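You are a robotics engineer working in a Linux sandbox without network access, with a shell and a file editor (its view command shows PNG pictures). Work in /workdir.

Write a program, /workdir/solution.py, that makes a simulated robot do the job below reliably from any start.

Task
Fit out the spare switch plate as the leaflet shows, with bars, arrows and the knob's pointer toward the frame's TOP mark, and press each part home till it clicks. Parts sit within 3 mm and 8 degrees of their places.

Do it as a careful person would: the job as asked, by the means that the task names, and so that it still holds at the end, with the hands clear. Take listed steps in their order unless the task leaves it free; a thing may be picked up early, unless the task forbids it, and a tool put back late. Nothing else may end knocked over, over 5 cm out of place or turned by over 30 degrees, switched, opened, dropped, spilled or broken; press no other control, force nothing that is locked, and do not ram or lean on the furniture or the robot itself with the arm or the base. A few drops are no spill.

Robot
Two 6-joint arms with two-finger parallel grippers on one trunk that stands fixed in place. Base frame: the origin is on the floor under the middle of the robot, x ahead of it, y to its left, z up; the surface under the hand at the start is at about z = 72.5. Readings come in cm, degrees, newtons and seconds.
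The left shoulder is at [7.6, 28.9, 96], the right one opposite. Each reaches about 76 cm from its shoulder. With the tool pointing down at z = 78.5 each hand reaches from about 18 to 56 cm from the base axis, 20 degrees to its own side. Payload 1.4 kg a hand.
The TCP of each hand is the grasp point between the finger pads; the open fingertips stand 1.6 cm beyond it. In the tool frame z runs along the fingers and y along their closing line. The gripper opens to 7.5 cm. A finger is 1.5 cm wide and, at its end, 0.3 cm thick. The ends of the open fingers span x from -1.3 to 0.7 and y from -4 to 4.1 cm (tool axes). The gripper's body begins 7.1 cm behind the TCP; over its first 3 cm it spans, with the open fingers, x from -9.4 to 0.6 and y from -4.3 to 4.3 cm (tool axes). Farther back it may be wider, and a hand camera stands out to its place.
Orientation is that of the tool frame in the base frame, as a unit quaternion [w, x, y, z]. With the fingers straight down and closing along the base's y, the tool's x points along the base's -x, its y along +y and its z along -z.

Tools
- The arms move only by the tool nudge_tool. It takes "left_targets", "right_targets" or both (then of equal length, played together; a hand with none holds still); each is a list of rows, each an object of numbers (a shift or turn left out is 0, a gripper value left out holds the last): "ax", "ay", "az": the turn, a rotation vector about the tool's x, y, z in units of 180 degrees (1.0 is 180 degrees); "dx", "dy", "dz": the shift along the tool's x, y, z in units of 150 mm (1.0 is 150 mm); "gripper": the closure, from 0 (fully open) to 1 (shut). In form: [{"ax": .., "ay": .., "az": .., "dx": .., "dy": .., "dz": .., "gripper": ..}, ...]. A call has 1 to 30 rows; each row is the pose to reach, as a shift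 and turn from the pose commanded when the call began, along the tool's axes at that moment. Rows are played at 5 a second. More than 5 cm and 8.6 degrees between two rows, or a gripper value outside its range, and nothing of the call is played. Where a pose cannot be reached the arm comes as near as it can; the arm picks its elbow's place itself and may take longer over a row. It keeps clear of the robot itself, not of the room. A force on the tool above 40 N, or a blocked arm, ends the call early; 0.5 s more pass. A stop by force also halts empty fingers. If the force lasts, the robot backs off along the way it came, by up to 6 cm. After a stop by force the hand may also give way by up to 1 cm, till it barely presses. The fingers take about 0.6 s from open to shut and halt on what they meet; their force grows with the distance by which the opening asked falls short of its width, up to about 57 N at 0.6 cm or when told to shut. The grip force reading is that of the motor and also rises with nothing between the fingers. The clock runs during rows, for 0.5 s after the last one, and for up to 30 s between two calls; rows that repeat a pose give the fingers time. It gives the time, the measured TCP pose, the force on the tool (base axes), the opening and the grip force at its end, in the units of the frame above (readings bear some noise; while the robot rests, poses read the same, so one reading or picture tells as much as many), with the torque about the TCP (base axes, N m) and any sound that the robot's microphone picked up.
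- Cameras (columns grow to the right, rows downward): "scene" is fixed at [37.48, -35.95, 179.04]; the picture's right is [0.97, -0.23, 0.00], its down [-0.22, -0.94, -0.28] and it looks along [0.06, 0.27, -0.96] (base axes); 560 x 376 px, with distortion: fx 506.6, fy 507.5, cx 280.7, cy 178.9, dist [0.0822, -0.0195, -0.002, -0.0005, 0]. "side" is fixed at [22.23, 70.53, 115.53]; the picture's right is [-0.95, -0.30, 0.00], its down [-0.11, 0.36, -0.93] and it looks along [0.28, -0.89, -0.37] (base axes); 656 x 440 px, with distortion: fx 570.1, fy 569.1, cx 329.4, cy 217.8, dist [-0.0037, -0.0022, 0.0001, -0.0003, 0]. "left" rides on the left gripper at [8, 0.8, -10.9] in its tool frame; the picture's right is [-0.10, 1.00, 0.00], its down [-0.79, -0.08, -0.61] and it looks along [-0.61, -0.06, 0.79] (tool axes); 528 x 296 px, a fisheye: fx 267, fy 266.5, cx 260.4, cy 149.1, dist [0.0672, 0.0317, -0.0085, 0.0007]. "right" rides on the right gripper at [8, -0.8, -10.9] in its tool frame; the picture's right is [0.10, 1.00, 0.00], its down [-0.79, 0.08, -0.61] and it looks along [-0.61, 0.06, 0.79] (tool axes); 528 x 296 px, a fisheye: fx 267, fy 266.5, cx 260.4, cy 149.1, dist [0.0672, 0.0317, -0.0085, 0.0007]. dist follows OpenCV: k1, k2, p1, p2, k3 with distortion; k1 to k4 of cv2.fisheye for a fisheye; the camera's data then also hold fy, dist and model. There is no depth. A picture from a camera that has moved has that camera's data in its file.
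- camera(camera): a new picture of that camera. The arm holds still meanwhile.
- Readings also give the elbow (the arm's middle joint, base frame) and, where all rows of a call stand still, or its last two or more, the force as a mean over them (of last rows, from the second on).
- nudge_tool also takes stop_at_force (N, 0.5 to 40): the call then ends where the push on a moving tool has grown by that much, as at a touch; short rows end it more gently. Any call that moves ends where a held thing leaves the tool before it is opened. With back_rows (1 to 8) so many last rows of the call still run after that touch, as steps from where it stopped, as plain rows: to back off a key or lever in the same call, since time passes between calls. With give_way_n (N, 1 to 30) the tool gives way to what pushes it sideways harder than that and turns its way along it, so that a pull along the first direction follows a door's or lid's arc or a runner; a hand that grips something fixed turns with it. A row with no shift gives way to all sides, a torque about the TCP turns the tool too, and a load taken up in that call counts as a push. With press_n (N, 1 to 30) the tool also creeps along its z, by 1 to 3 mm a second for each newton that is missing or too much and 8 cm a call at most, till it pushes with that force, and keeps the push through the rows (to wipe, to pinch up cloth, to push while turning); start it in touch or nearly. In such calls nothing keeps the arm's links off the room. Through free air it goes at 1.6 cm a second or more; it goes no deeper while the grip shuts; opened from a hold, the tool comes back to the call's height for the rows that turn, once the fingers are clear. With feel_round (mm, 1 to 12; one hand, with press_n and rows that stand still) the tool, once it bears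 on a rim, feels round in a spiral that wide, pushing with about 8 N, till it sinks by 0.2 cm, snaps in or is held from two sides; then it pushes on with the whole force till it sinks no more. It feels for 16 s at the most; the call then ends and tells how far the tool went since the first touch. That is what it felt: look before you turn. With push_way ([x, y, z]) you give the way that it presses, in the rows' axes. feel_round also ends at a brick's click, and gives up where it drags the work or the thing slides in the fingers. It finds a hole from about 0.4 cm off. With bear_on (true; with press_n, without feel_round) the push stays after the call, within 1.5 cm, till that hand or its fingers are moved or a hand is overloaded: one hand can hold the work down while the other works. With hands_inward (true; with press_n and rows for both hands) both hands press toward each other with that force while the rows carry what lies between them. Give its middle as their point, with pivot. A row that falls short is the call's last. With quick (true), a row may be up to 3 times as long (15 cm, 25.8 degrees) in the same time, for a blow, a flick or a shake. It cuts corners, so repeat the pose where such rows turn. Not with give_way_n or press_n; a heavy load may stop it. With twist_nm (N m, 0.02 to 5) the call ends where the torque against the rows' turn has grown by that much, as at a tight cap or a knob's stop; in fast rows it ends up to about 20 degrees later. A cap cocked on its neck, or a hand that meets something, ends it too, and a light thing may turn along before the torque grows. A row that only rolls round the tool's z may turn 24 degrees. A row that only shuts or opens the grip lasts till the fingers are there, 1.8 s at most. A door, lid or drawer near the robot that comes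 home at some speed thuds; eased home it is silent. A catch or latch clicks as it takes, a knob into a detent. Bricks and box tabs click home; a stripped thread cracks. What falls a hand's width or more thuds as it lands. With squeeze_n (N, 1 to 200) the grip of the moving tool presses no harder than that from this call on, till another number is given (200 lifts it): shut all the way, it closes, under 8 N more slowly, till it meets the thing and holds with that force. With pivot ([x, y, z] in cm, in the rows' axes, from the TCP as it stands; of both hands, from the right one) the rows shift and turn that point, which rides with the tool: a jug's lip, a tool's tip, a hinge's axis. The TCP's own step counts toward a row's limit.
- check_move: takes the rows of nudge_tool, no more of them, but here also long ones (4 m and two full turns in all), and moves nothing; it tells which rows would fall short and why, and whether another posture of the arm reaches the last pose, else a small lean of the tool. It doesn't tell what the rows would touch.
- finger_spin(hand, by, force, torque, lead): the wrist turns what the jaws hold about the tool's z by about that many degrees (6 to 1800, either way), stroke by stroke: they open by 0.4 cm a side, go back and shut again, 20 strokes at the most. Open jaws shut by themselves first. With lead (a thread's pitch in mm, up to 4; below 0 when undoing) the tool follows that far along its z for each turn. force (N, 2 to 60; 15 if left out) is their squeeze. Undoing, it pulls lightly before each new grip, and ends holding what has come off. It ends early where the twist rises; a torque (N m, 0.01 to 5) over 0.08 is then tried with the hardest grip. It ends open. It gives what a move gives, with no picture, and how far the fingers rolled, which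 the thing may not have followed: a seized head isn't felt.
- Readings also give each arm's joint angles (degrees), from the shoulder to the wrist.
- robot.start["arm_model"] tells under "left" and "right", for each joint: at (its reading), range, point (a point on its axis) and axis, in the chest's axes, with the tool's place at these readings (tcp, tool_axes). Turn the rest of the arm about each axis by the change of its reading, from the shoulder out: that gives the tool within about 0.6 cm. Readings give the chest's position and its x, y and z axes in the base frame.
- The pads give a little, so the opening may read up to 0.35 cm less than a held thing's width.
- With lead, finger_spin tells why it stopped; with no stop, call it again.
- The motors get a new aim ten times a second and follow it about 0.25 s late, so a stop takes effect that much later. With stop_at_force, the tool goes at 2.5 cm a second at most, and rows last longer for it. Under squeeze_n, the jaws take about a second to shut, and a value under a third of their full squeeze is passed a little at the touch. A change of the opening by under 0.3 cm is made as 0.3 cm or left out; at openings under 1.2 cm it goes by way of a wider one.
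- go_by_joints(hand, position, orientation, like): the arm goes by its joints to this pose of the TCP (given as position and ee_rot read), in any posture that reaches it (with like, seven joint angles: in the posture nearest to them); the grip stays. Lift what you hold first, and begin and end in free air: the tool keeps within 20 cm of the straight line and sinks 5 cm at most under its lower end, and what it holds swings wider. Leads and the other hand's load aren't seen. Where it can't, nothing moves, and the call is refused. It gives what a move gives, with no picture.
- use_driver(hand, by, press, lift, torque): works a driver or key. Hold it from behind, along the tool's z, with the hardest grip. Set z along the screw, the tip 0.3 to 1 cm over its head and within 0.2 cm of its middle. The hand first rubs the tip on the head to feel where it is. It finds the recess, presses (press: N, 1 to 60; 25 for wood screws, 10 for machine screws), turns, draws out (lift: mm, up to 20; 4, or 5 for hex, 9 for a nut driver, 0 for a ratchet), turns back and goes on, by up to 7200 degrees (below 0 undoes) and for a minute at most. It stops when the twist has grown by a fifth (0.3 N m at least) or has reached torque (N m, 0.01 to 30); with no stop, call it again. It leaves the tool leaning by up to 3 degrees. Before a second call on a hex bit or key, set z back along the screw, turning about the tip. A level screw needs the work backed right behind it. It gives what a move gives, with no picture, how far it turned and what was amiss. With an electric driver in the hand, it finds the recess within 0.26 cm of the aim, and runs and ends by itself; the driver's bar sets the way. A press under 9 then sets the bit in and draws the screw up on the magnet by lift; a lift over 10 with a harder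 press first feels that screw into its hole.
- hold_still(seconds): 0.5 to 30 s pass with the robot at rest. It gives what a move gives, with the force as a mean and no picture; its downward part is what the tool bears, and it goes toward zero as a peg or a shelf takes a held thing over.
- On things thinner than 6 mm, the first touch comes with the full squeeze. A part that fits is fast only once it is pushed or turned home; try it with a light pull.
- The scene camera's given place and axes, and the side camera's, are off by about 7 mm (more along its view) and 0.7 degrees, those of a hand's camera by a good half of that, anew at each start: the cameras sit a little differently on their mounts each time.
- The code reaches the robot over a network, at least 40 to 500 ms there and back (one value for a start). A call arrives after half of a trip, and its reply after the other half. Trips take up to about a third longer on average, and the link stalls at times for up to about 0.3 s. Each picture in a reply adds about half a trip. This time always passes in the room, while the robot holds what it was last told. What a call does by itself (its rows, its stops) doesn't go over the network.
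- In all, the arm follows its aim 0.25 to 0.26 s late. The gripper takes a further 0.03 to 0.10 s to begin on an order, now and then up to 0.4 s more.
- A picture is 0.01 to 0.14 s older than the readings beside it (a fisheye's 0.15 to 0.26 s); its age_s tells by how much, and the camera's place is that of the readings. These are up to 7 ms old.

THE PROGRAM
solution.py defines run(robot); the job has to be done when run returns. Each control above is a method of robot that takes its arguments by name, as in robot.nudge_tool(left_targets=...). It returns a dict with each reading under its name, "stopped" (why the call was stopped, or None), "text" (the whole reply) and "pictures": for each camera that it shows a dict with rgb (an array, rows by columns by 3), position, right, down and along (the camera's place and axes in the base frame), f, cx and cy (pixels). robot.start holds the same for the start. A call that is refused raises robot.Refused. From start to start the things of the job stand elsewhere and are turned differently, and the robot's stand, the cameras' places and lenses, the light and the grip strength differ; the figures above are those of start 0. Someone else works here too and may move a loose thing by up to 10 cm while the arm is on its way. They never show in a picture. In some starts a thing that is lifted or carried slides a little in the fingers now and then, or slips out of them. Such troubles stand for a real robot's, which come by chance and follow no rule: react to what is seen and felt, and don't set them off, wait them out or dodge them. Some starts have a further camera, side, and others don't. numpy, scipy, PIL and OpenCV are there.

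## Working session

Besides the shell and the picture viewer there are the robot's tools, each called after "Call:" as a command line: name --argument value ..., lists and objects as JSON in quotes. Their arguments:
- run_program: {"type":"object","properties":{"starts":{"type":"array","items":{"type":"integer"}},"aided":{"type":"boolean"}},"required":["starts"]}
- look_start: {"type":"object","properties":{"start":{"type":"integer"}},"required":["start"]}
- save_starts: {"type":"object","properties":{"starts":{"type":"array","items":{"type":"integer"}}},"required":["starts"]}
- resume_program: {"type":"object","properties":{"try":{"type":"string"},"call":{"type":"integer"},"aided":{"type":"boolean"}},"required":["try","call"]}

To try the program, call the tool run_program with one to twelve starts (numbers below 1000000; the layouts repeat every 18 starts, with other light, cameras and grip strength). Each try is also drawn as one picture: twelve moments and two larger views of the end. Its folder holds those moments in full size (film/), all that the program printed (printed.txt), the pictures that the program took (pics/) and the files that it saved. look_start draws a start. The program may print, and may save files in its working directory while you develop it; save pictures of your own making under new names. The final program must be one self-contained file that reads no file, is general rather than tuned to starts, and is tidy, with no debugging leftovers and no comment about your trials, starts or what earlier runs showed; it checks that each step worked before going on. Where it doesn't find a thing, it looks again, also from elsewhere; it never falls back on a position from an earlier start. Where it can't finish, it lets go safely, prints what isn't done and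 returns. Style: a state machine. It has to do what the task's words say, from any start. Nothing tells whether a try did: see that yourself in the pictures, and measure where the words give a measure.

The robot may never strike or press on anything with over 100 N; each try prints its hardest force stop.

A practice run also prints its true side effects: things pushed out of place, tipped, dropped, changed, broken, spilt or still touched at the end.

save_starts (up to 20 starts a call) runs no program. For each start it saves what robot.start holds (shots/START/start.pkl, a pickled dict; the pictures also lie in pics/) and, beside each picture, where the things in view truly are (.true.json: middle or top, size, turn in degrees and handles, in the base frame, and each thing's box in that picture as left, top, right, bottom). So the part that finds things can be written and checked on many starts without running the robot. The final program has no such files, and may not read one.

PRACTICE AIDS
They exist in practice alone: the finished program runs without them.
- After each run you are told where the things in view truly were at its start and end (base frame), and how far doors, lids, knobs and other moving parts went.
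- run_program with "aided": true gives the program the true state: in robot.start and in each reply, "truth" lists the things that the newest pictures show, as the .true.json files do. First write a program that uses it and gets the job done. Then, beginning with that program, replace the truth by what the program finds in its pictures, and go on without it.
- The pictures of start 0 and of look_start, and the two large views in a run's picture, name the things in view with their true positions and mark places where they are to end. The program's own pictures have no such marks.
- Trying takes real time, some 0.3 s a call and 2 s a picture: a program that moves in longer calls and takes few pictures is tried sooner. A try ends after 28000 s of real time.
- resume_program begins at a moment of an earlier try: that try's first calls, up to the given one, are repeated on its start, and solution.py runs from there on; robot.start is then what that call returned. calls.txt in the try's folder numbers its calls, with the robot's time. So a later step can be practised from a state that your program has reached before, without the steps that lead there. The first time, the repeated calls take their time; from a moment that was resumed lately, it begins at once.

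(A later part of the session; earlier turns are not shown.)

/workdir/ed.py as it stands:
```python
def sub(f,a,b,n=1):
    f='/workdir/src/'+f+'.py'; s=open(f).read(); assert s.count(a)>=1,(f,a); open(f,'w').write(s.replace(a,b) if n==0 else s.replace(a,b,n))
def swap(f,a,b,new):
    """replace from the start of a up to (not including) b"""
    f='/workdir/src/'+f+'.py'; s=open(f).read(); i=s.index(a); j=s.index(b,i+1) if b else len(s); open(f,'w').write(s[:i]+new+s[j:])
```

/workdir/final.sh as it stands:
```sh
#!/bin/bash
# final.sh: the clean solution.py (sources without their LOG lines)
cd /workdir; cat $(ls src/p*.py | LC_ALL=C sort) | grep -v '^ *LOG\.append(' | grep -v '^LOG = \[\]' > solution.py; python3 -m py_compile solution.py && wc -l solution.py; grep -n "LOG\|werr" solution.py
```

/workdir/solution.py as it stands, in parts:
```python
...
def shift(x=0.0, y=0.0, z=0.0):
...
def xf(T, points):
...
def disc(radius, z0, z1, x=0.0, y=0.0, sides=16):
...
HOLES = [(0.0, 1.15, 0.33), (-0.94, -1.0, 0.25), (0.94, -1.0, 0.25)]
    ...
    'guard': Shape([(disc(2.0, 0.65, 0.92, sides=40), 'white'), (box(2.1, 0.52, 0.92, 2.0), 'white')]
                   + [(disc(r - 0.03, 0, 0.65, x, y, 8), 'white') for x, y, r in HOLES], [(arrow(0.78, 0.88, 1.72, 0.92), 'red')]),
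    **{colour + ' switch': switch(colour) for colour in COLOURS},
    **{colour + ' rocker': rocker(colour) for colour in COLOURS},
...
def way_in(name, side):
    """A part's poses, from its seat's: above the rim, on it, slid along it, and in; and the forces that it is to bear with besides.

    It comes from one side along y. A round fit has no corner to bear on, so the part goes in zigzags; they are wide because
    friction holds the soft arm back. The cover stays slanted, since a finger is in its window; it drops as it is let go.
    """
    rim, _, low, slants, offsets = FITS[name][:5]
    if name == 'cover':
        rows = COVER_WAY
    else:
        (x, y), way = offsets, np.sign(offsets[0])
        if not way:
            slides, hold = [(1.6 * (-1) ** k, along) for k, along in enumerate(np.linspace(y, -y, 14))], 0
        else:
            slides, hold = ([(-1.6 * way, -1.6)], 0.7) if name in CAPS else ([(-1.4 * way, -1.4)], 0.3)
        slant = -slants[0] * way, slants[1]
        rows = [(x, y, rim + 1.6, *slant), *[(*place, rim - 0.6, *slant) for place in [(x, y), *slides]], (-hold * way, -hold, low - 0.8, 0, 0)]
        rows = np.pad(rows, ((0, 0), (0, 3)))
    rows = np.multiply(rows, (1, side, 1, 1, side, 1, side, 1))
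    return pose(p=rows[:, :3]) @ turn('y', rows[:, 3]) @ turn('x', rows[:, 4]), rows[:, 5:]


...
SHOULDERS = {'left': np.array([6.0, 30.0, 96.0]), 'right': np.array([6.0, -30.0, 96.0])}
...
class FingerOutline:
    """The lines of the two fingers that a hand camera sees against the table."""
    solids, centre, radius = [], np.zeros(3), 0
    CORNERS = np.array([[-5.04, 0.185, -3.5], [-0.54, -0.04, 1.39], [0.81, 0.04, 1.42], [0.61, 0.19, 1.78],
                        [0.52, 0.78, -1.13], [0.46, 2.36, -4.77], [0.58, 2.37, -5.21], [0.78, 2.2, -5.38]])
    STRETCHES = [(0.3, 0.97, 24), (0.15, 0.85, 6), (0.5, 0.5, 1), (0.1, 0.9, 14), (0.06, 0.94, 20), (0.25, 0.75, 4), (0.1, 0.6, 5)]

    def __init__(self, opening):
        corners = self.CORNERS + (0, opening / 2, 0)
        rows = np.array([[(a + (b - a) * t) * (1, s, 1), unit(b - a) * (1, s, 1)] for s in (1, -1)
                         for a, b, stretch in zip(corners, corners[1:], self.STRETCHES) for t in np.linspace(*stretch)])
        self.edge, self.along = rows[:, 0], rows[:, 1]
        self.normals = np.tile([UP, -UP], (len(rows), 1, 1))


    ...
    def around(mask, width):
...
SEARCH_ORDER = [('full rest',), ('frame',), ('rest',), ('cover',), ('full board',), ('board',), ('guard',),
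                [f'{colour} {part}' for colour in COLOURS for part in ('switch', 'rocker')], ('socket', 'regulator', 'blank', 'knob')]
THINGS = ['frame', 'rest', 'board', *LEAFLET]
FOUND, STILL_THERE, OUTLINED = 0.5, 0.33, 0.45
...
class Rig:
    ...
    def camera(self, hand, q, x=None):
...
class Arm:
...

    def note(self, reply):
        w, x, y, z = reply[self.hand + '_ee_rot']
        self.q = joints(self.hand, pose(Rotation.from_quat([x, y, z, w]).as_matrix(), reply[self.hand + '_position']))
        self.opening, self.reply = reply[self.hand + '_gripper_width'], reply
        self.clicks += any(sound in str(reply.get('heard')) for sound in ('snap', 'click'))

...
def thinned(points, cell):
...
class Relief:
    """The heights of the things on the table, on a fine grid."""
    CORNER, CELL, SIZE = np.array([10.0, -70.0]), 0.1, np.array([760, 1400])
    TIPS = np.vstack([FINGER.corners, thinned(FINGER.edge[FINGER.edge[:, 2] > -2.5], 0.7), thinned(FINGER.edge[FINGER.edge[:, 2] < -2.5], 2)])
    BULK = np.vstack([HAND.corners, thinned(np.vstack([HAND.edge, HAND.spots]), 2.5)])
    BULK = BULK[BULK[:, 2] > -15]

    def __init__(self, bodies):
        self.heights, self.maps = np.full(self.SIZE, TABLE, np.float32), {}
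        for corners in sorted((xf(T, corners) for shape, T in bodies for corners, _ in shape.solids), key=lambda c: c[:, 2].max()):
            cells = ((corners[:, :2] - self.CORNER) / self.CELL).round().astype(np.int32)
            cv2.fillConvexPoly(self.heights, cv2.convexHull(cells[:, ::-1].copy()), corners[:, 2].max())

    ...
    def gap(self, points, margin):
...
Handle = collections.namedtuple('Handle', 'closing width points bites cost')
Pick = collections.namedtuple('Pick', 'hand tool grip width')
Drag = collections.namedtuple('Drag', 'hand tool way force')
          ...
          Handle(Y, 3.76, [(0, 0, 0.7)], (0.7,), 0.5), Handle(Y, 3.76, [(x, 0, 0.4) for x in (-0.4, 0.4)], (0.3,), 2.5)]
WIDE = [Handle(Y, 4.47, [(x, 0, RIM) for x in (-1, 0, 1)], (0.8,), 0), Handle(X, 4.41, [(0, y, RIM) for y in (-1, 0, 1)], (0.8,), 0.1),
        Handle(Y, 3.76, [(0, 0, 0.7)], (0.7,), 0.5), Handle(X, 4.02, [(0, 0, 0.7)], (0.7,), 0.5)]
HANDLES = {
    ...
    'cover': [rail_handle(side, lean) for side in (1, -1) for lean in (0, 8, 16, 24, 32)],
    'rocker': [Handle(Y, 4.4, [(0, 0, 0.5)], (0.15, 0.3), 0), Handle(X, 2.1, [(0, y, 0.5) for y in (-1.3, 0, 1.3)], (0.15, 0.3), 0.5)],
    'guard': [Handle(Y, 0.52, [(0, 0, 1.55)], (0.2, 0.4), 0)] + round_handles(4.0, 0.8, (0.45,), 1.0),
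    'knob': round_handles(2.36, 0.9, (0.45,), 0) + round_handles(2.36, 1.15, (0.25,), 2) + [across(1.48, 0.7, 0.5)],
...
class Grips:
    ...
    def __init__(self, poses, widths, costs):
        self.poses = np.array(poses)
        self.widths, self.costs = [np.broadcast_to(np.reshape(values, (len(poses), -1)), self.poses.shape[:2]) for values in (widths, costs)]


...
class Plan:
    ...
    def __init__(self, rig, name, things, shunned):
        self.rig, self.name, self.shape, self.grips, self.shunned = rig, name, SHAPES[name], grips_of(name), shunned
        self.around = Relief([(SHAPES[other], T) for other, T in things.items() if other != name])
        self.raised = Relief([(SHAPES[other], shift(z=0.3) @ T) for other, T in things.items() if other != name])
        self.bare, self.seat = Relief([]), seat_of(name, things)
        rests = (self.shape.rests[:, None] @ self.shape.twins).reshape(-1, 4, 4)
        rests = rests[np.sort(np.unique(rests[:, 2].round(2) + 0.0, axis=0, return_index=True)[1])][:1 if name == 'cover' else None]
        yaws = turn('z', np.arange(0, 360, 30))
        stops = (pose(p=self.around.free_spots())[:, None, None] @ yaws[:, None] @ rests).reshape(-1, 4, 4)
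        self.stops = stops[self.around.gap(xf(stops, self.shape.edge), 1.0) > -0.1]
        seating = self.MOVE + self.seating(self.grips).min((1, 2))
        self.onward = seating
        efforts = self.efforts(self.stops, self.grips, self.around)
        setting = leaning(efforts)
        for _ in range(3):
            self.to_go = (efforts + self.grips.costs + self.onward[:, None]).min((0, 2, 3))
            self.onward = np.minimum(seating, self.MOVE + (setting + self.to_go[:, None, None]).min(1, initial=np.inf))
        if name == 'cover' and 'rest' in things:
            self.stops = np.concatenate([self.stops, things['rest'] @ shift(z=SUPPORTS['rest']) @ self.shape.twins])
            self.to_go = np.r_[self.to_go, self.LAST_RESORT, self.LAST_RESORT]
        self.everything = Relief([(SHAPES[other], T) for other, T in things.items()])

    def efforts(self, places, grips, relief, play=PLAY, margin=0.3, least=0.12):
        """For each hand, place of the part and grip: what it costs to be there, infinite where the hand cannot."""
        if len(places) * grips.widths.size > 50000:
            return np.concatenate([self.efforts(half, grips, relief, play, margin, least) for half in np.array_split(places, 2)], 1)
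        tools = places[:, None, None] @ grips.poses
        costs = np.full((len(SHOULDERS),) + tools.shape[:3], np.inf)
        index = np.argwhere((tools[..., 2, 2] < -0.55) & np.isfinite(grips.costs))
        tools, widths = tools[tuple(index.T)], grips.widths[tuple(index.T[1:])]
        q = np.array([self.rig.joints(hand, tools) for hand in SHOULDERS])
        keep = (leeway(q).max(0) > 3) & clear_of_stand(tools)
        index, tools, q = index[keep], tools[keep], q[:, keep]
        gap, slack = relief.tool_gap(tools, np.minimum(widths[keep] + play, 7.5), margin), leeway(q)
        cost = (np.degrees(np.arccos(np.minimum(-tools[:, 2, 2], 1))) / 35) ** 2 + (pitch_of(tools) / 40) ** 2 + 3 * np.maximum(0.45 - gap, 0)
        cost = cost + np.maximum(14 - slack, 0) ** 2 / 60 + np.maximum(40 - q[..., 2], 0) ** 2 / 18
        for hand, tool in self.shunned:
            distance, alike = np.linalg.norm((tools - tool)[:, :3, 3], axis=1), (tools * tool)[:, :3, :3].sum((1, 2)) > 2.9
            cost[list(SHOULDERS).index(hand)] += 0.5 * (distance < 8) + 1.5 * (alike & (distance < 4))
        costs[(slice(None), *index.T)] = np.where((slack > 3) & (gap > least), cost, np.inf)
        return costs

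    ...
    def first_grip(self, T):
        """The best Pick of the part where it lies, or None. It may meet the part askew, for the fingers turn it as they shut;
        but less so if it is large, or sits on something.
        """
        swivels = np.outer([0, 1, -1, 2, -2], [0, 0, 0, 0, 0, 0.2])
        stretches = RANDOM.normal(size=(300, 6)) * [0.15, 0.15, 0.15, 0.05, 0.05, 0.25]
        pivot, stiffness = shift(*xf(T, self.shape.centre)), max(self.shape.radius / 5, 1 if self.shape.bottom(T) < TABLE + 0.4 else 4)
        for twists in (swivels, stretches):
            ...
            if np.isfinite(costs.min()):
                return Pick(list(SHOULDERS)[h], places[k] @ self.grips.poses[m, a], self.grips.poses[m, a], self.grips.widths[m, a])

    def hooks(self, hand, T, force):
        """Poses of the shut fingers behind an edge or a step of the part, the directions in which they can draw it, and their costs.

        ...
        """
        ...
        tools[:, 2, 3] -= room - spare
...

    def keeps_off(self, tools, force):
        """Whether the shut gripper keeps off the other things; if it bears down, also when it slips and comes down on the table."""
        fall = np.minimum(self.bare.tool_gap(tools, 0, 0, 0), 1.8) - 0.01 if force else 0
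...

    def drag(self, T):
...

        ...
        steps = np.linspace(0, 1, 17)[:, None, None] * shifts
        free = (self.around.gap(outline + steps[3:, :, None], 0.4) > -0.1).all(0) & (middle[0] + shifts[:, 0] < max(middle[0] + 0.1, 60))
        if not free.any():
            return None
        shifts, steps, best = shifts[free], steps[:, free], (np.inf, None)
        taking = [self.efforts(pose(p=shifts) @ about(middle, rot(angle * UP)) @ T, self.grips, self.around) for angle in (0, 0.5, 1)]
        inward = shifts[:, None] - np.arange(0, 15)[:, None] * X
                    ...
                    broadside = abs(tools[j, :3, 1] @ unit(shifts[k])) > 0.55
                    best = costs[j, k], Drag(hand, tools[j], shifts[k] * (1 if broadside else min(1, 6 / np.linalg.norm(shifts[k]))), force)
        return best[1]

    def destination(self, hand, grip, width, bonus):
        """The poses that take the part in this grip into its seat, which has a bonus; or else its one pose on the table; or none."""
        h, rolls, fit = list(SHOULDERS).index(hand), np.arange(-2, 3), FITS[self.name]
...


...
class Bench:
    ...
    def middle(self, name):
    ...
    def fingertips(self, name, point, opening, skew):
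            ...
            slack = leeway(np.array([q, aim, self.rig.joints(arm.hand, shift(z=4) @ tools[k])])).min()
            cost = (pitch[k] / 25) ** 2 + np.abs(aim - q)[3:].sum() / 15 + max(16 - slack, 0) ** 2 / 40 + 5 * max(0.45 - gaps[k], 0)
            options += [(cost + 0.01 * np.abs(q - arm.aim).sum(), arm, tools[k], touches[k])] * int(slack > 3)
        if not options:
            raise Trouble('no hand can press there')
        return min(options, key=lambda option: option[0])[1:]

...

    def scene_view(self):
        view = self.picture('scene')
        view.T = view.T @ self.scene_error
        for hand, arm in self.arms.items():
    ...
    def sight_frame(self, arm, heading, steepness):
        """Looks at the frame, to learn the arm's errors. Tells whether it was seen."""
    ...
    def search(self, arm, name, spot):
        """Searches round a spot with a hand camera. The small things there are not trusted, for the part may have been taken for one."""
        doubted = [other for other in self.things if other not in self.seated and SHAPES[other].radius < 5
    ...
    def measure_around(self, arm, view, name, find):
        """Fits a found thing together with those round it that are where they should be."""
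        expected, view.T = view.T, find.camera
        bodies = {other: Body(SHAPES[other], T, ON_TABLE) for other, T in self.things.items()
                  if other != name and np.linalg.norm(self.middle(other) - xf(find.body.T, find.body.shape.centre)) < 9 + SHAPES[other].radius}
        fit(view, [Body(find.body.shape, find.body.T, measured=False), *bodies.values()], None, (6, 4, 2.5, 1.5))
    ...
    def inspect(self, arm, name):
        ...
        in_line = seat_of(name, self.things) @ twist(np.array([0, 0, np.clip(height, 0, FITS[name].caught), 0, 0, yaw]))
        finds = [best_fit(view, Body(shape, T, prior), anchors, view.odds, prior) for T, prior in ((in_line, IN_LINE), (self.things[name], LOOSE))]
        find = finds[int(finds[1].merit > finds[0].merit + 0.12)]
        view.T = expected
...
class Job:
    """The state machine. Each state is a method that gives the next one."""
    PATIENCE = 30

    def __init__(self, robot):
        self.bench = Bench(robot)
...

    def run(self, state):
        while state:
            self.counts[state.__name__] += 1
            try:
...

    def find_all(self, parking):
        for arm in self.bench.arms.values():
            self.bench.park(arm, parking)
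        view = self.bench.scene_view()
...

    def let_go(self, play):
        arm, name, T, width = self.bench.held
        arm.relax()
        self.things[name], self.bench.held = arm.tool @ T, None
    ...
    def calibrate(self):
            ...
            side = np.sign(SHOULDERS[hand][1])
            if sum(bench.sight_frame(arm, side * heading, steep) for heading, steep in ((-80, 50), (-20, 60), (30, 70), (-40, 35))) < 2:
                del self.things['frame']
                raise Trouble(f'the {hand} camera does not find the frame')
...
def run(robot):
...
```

```bash
cd /workdir; cp -r src /tmp/src_ctx13b; cat > /tmp/e9.py <<'EOF'
from ed import *
sub('p1b',"""                   + [(disc(r - 0.03, 0, 0.65, x, y, 8), 'white') for x, y, r in HOLES], [(arrow""","""                   + [(disc(r - 0.03, 0, 0.65, x, y, 8), 'white') for x, y, r in HOLES],
                   [(arrow""")
sub('p1b',"and in; and the forces that it is to bear with besides.","and in; and further forces to bear with.")
sub('p1b',"for place in [(x, y), *slides]], (-hold","for place in [(x, y), *slides]],\n                (-hold")
sub('p3',"(0.06, 0.94, 20), (0.25, 0.75, 4)","(0.06, 0.94, 20),\n                 (0.25, 0.75, 4)")
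sub('p4',"for part in ('switch', 'rocker')], ('socket'","for part in ('switch', 'rocker')],\n                ('socket'")
sub('p5b',"> -2.5], 0.7), thinned(","> -2.5], 0.7),\n                      thinned(")
sub('p5b',"""        for corners in sorted((xf(T, corners) for shape, T in bodies for corners, _ in shape.solids), key=lambda c: c[:, 2].max()):
""","""        solids = [xf(T, corners) for shape, T in bodies for corners, _ in shape.solids]
        for corners in sorted(solids, key=lambda solid: solid[:, 2].max()):
""")
sub('p5b',"(0.8,), 0), Handle(X, 4.41,","(0.8,), 0),\n        Handle(X, 4.41,")
sub('p5b',"(0.15, 0.3), 0), Handle(X, 2.1,","(0.15, 0.3), 0),\n               Handle(X, 2.1,")
sub('p5b',"self.poses.shape[:2]) for values in (widths, costs)]","self.poses.shape[:2])\n                                   for values in (widths, costs)]")
sub('p5b',"""return_index=True)[1])][:1 if name == 'cover' else None]
""","""return_index=True)[1])]
        rests = rests[:1] if name == 'cover' else rests
""")
sub('p5b',"""            return np.concatenate([self.efforts(half, grips, relief, play, margin, least) for half in np.array_split(places, 2)], 1)
""","""            halves = np.array_split(places, 2)
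            return np.concatenate([self.efforts(half, grips, relief, play, margin, least) for half in halves], 1)
""")
sub('p5b',"""        cost = (np.degrees(np.arccos(np.minimum(-tools[:, 2, 2], 1))) / 35) ** 2 + (pitch_of""","""        tilt = np.degrees(np.arccos(np.minimum(-tools[:, 2, 2], 1)))
        cost = (tilt / 35) ** 2 + (pitch_of""")
sub('p5b',"""        pivot, stiffness = shift(*xf(T, self.shape.centre)), max(""","""        pivot = shift(*xf(T, self.shape.centre))
        stiffness = max(""")
sub('p5b',"""                return Pick(list(SHOULDERS)[h], places[k] @ self.grips.poses[m, a], self.grips.poses[m, a], self.grips.widths[m, a])
""","""                grip = self.grips.poses[m, a]
                return Pick(list(SHOULDERS)[h], places[k] @ grip, grip, self.grips.widths[m, a])
        return None
""")
sub('p5b',"the directions in which they can draw it, and their costs.","the ways in which they can draw it, and their costs.")
sub('p5b',"if it bears down, also when it slips and comes down on the table.","if it bears down, also when it slips down to the table.")
sub('p5b',"""        free = (self.around.gap(outline + steps[3:, :, None], 0.4) > -0.1).all(0) & (middle[0]""","""        free = (self.around.gap(outline + steps[3:, :, None], 0.4) > -0.1).all(0)
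        free &= (middle[0]""")
sub('p5b',"free &= (middle[0] + shifts[:, 0] < max(middle[0] + 0.1, 60))","free &= middle[0] + shifts[:, 0] < max(middle[0] + 0.1, 60)")
sub('p5b',"self.grips, self.around) for angle in (0, 0.5, 1)]","self.grips, self.around)\n                  for angle in (0, 0.5, 1)]")
sub('p5b',"""                    best = costs[j, k], Drag(hand, tools[j], shifts[k] * (1 if broadside else min(1, 6 / np.linalg.norm(shifts[k]))), force)
""","""                    share = 1 if broadside else min(1, 6 / np.linalg.norm(shifts[k]))
                    best = costs[j, k], Drag(hand, tools[j], share * shifts[k], force)
""")
sub('p5b',"The poses that take the part in this grip into its seat, which has a bonus; or else its one pose on the table; or none.","The poses that take the part in this grip into its seat, which has a bonus; else one pose on the table; or none.")
sub('p6',"""            cost = (pitch[k] / 25) ** 2 + np.abs(aim - q)[3:].sum() / 15 + max(16 - slack, 0) ** 2 / 40 + 5 * max(0.45 - gaps[k], 0)
            options += [(cost + 0.01 * np.abs(q - arm.aim).sum(), arm, tools[k], touches[k])] * int(slack > 3)
""","""            cost = (pitch[k] / 25) ** 2 + np.abs(aim - q)[3:].sum() / 15 + max(16 - slack, 0) ** 2 / 40
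            cost += 5 * max(0.45 - gaps[k], 0) + 0.01 * np.abs(q - arm.aim).sum()
            if slack > 3:
                options.append((cost, arm, tools[k], touches[k]))
""")
sub('p6',"Searches round a spot with a hand camera. The small things there are not trusted, for the part may have been taken for one.","Searches round a spot with a hand camera, doubting the small things there: the part may have been taken for one.")
sub('p6',"""        expected, view.T = view.T, find.camera
        bodies = {other""","""        expected, view.T, middle = view.T, find.camera, xf(find.body.T, find.body.shape.centre)
        bodies = {other""")
sub('p6',"self.middle(other) - xf(find.body.T, find.body.shape.centre)) < 9","self.middle(other) - middle) < 9")
sub('p6',"anchors, view.odds, prior) for T, prior in ((in_line","anchors, view.odds, prior)\n                 for T, prior in ((in_line")
sub('p7',"""            if sum(bench.sight_frame(arm, side * heading, steep) for heading, steep in ((-80, 50), (-20, 60), (30, 70), (-40, 35))) < 2:
""","""            if sum(bench.sight_frame(arm, side * heading, steepness) for heading, steepness in self.SIGHTINGS) < 2:
""")
sub('p7',"    PATIENCE = 30\n","    PATIENCE = 30\n    SIGHTINGS = ((-80, 50), (-20, 60), (30, 70), (-40, 35))\n")
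# short docstrings for helpers that had none
sub('p7',"    def run(self, state):\n",'    def run(self, state):\n        """Goes from state to state, till the job is done or one state has come up too often for a part."""\n')
sub('p7',"    def find_all(self, parking):\n",'    def find_all(self, parking):\n        """Parks the arms, and searches the scene camera\'s picture for whatever is not known."""\n')
sub('p7',"    def let_go(self, play):\n",'    def let_go(self, play):\n        """Opens the fingers by so much, and lifts them off the part."""\n')
sub('p5',"    def note(self, reply):\n",'    def note(self, reply):\n        """Takes in the readings of a reply, and counts the clicks heard."""\n')
sub('p6',"    def scene_view(self):\n",'    def scene_view(self):\n        """A picture of the scene camera, with the arms masked."""\n')
EOF
python3 /tmp/e9.py; ./final.sh; awk 'length>130' solution.py | wc -l; python3 t43.py 2>&1 | head -9 | cut -c1-150; sed -n '/^class Job/,$p' solution.py | head -150
```

```text
2030 solution.py
0
041_start92 270 yellow switch fetch [73.7  19.98 73.53] pick False [0, 86, 0, 0]
   left tip [74.95 16.38 74.58] z [ 0.73 -0.18 -0.66] x [-0.13  0.91 -0.39] [-13.92  84.79  30.37  15.85  -0.92  60.61] [-1.04  5.91  0.  ] 0 5.1 338.
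   left tip [74.06 16.21 74.36] z [ 0.68 -0.19 -0.71] x [ 0.08  0.98 -0.18] [-14.55  81.38  37.57  15.41  -1.3   77.65] [-1.04  5.91  0.  ] 0 7.2 339.
   left tip [74.31 15.81 74.29] z [ 0.67 -0.29 -0.69] x [-0.01  0.92 -0.39] [-12.77  83.16  32.84  17.46  -8.19  66.87] [0. 6. 0.] 0 9.3 339.04
041_start110 262 yellow switch fetch [74.63 22.26 73.53] pick False [0, 78, 0, 0]
   left tip [74.89 18.45 74.4 ] z [ 0.71 -0.15 -0.69] x [-0.24  0.87 -0.44] [-14.34  84.51  29.56  19.06   0.24  53.63] [0. 6. 0.] 0 4.8 339.04
   left tip [75.37 18.22 73.86] z [ 0.64  0.05 -0.77] x [ 0.11 -0.99  0.03] [ -10.07   86.09   27.33   27.34    7.62 -101.46] [-1.04  5.91  0.  ] 0 6.
   left tip [75.09 18.85 74.29] z [ 0.67  0.22 -0.71] x [ 0.23 -0.97 -0.08] [ -12.85   80.36   39.77   19.08   19.65 -104.07] [-1.04  5.91  0.  ] 0 8.
038_start74 237 yellow switch fetch [74.59 19.42 73.53] pick False [1, 86, 0, 0]
class Job:
    """The state machine. Each state is a method that gives the next one."""
    PATIENCE = 30
    SIGHTINGS = ((-80, 50), (-20, 60), (30, 70), (-40, 35))

    def __init__(self, robot):
        self.bench = Bench(robot)
        self.rig, self.things = self.bench.rig, self.bench.things
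        self.name = self.arm = self.plan = self.way = None
        self.counts, self.shunned, self.silent = collections.Counter(), [], []
        self.troubles = Trouble, robot.Refused, np.linalg.LinAlgError, ValueError, LookupError, cv2.error

    def run(self, state):
        """Goes from state to state, till the job is done or one state has come up too often for a part."""
        while state:
            self.counts[state.__name__] += 1
            try:
                state = state() if self.counts[state.__name__] <= self.PATIENCE else self.finish()
            except self.troubles as trouble:
                print(f'{self.name or "setting up"}: {trouble}')
                state = self.recover

    def find_all(self, parking):
        """Parks the arms, and searches the scene camera's picture for whatever is not known."""
        for arm in self.bench.arms.values():
            self.bench.park(arm, parking)
        view = self.bench.scene_view()
        self.bench.recheck(view)
        locate(view, self.things, WORK_AREA, self.name is not None, self.bench.refuted)
        return view

    def lies_on_table(self):
        return SHAPES[self.name].bottom(self.things[self.name]) < TABLE + 0.4

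    def approach(self, tool):
        """Hovers over a pose at the part and looks again. Gives that pose as corrected, or None if the part has been moved."""
        before = self.things[self.name]
        self.bench.travel(self.arm, self.rig.joints(self.arm.hand, shift(z=4.5) @ tool), 7.5)
        self.arm.settle(self.arm.aimed, np.inf)
        if self.bench.observe(self.arm, self.name, False) and np.less(apart(before, self.things[self.name]), (1.0, 8)).all():
            return self.things[self.name] @ inv(before) @ tool
        return None

    def let_go(self, play):
        """Opens the fingers by so much, and lifts them off the part."""
        arm, name, T, width = self.bench.held
        arm.relax()
        self.things[name], self.bench.held = arm.tool @ T, None
        arm.grip(max(width + play, 1.3))
        arm.line(shift(z=4.5) @ arm.aimed, step=1.2)

    def set_out(self, may_seat):
        """Takes the held part to above its seat, or else to above a place on the table."""
        arm, _, T, width = self.bench.held
        bonus = 2 + 3 * max(self.counts['set_down'] - 2, 0) if may_seat else -np.inf
        self.way = self.plan.destination(arm.hand, inv(T), width, bonus)
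        if not len(self.way):
            raise Trouble('it can be put down nowhere')
        self.bench.travel(arm, self.rig.joints(arm.hand, shift(z=2.0) @ self.way[0] @ inv(T)))

    def hover(self, T):
        """Steers the held part to a pose above its seat. Tells whether both were seen there."""
        self.bench.watch(self.arm)
        self.arm.settle(T @ inv(self.bench.held.T))
        return self.bench.watch(self.arm)

    def offset(self):
        """Where the held part is seen to be, from its seat."""
        self.bench.watch(self.arm)
        return off_seat(self.name, self.things, self.arm.tool @ self.bench.held.T)[:3]

    def misplaced(self):
        """Whether the part, as last seen, is beside its seat or askew in it."""
        off = off_seat(self.name, self.things, self.things[self.name])
        tilt, yaw, height = np.degrees(np.hypot(*off[3:5])), np.degrees(abs(off[5])), max(off[2], 0)
        highest = 0.47 if self.name == 'cover' else FITS[self.name].caught + 0.3
        return np.hypot(*off[:2]) > 0.3 + 0.1 * height or tilt > 7 + 5 * height or yaw > 6 or height > highest

    # the states

    def calibrate(self):
        """Finds the things, and learns the errors of both arms from the frame."""
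        bench = self.bench
        for arm in bench.arms.values():
            bench.measure_mount(arm)
        view = self.find_all(1 - self.counts['calibrate'] % 2)
        if 'frame' not in self.things:
            raise Trouble('the frame is not to be seen')
        bench.level_scene(view)
        for hand, arm in bench.arms.items():
            side = np.sign(SHOULDERS[hand][1])
            if sum(bench.sight_frame(arm, side * heading, steepness) for heading, steepness in self.SIGHTINGS) < 2:
                del self.things['frame']
                raise Trouble(f'the {hand} camera does not find the frame')
        return self.choose

    def choose(self):
        """Takes the leaflet's next part."""
        self.name = next((name for name in LEAFLET if name not in self.bench.seated), None)
        self.counts, self.shunned, self.bench.refuted = collections.Counter(), [], []
        return self.survey if self.name else self.finish

    def survey(self):
        """Looks over the table, and searches for whatever is no longer where it was."""
        self.bench.recheck(self.bench.scene_view())
        if set(THINGS) - set(self.things):
            self.find_all(0)
        if self.name not in self.things:
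            self.find_all(1)
        return self.look if self.name in self.things else self.sweep

    def sweep(self):
        """Searches the table with the hand cameras, and last the part's seat if it has been there."""
        bench = self.bench
        for spot in np.array([(x, y, TABLE) for k, y in enumerate(range(-45, 46, 18)) for x in (31, 49, 68)[::(-1) ** k]]):
            arm, q = bench.viewpoint(spot, bench.arms.values(), 27.0)
            bench.travel(arm, q, 7.5)
            bench.search(arm, self.name, spot)
            if self.name in self.things:
                return self.look
        bench.refuted = []
        if not self.counts['insert']:
            raise Trouble('it is not to be found')
        self.things[self.name] = seat_of(self.name, self.things)
        return self.check

    def look(self):
        """Measures the part from close by."""
        steepness = (75, 60, 45)[self.counts['survey'] % 3]
        arm, q = self.bench.viewpoint(self.bench.middle(self.name), self.bench.arms.values(), steepness=steepness)
        self.bench.travel(arm, q, 7.5)
        if self.bench.observe(arm, self.name, True):
            return self.grasp
        return self.sweep if self.counts['survey'] % 3 == 0 else self.survey

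    def grasp(self):
        """Takes the part in the grip that leads best to its seat."""
        bench, name = self.bench, self.name
        self.plan = Plan(self.rig, name, self.things, self.shunned)
        pick = self.plan.first_grip(self.things[name])
        if (pick is None or self.counts['misses'] > 2) and name != 'cover' and self.lies_on_table():
            return self.fetch
        if pick is None:
            raise Trouble('no hand can take it')
        arm = self.arm = bench.arms[pick.hand]
        self.shunned.append((pick.hand, pick.tool))
        self.counts['misses'] += 1
        tool = self.approach(pick.tool)
        if tool is None:
            return self.look if name in self.things else self.survey
```

```bash
cd /workdir && ls && wc -l solution.py && cat final.sh && python3 -c "import ast;ast.parse(open('solution.py').read());print('ok')" && grep -n "LOG\|open(" solution.py | head
```

```text
__pycache__
base0.py
build.sh
cam8.pkl
camposes.pkl
colstat.py
dev.py
devfit.py
e1.py
e2.py
ed.py
f1.py
f2.py
f3.py
final.sh
finger.npy
fit_fingers.py
gb.pkl
gb.py
geo.py
go.sh
kin_test.py
ks.py
lag.py
lag2.py
layouts.pkl
leaf.py
mkframes.py
mo.py
mont.py
mont2.py
mounts.pkl
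o1.txt
o2.txt
off.py
pics
pm.py
pr.py
runs
scenecam.pkl
sh.py
shots
show.py
sm.py
solution.py
src
start0
t1.py
t10.py
t11.py
t12.py
t13.py
t14.py
t15.py
t16.py
t17.py
t18.py
t19.py
t2.py
t20.py
t21.py
t22.py
t23.py
t24.py
t25.py
t26.py
t27.py
t28.py
t29.py
t3.py
t30.py
t31.py
t32.py
t33.py
t34.py
t35.py
t36.py
t37.py
t38.py
t39.py
t4.py
t40.py
t41.py
t42.py
t43.py
t44.py
t45.py
t46.py
t47.py
t48.py
t49.py
t5.py
t50.py
t51.py
t52.py
t53.py
t6.py
t7.py
t8.py
t9.py
tp.py
tq.py
v
x
2030 solution.py
#!/bin/bash
# final.sh: the clean solution.py (sources without their LOG lines)
cd /workdir; cat $(ls src/p*.py | LC_ALL=C sort) | grep -v '^ *LOG\.append(' | grep -v '^LOG = \[\]' > solution.py; python3 -m py_compile solution.py && wc -l solution.py; grep -n "LOG\|werr" solution.py
ok
```

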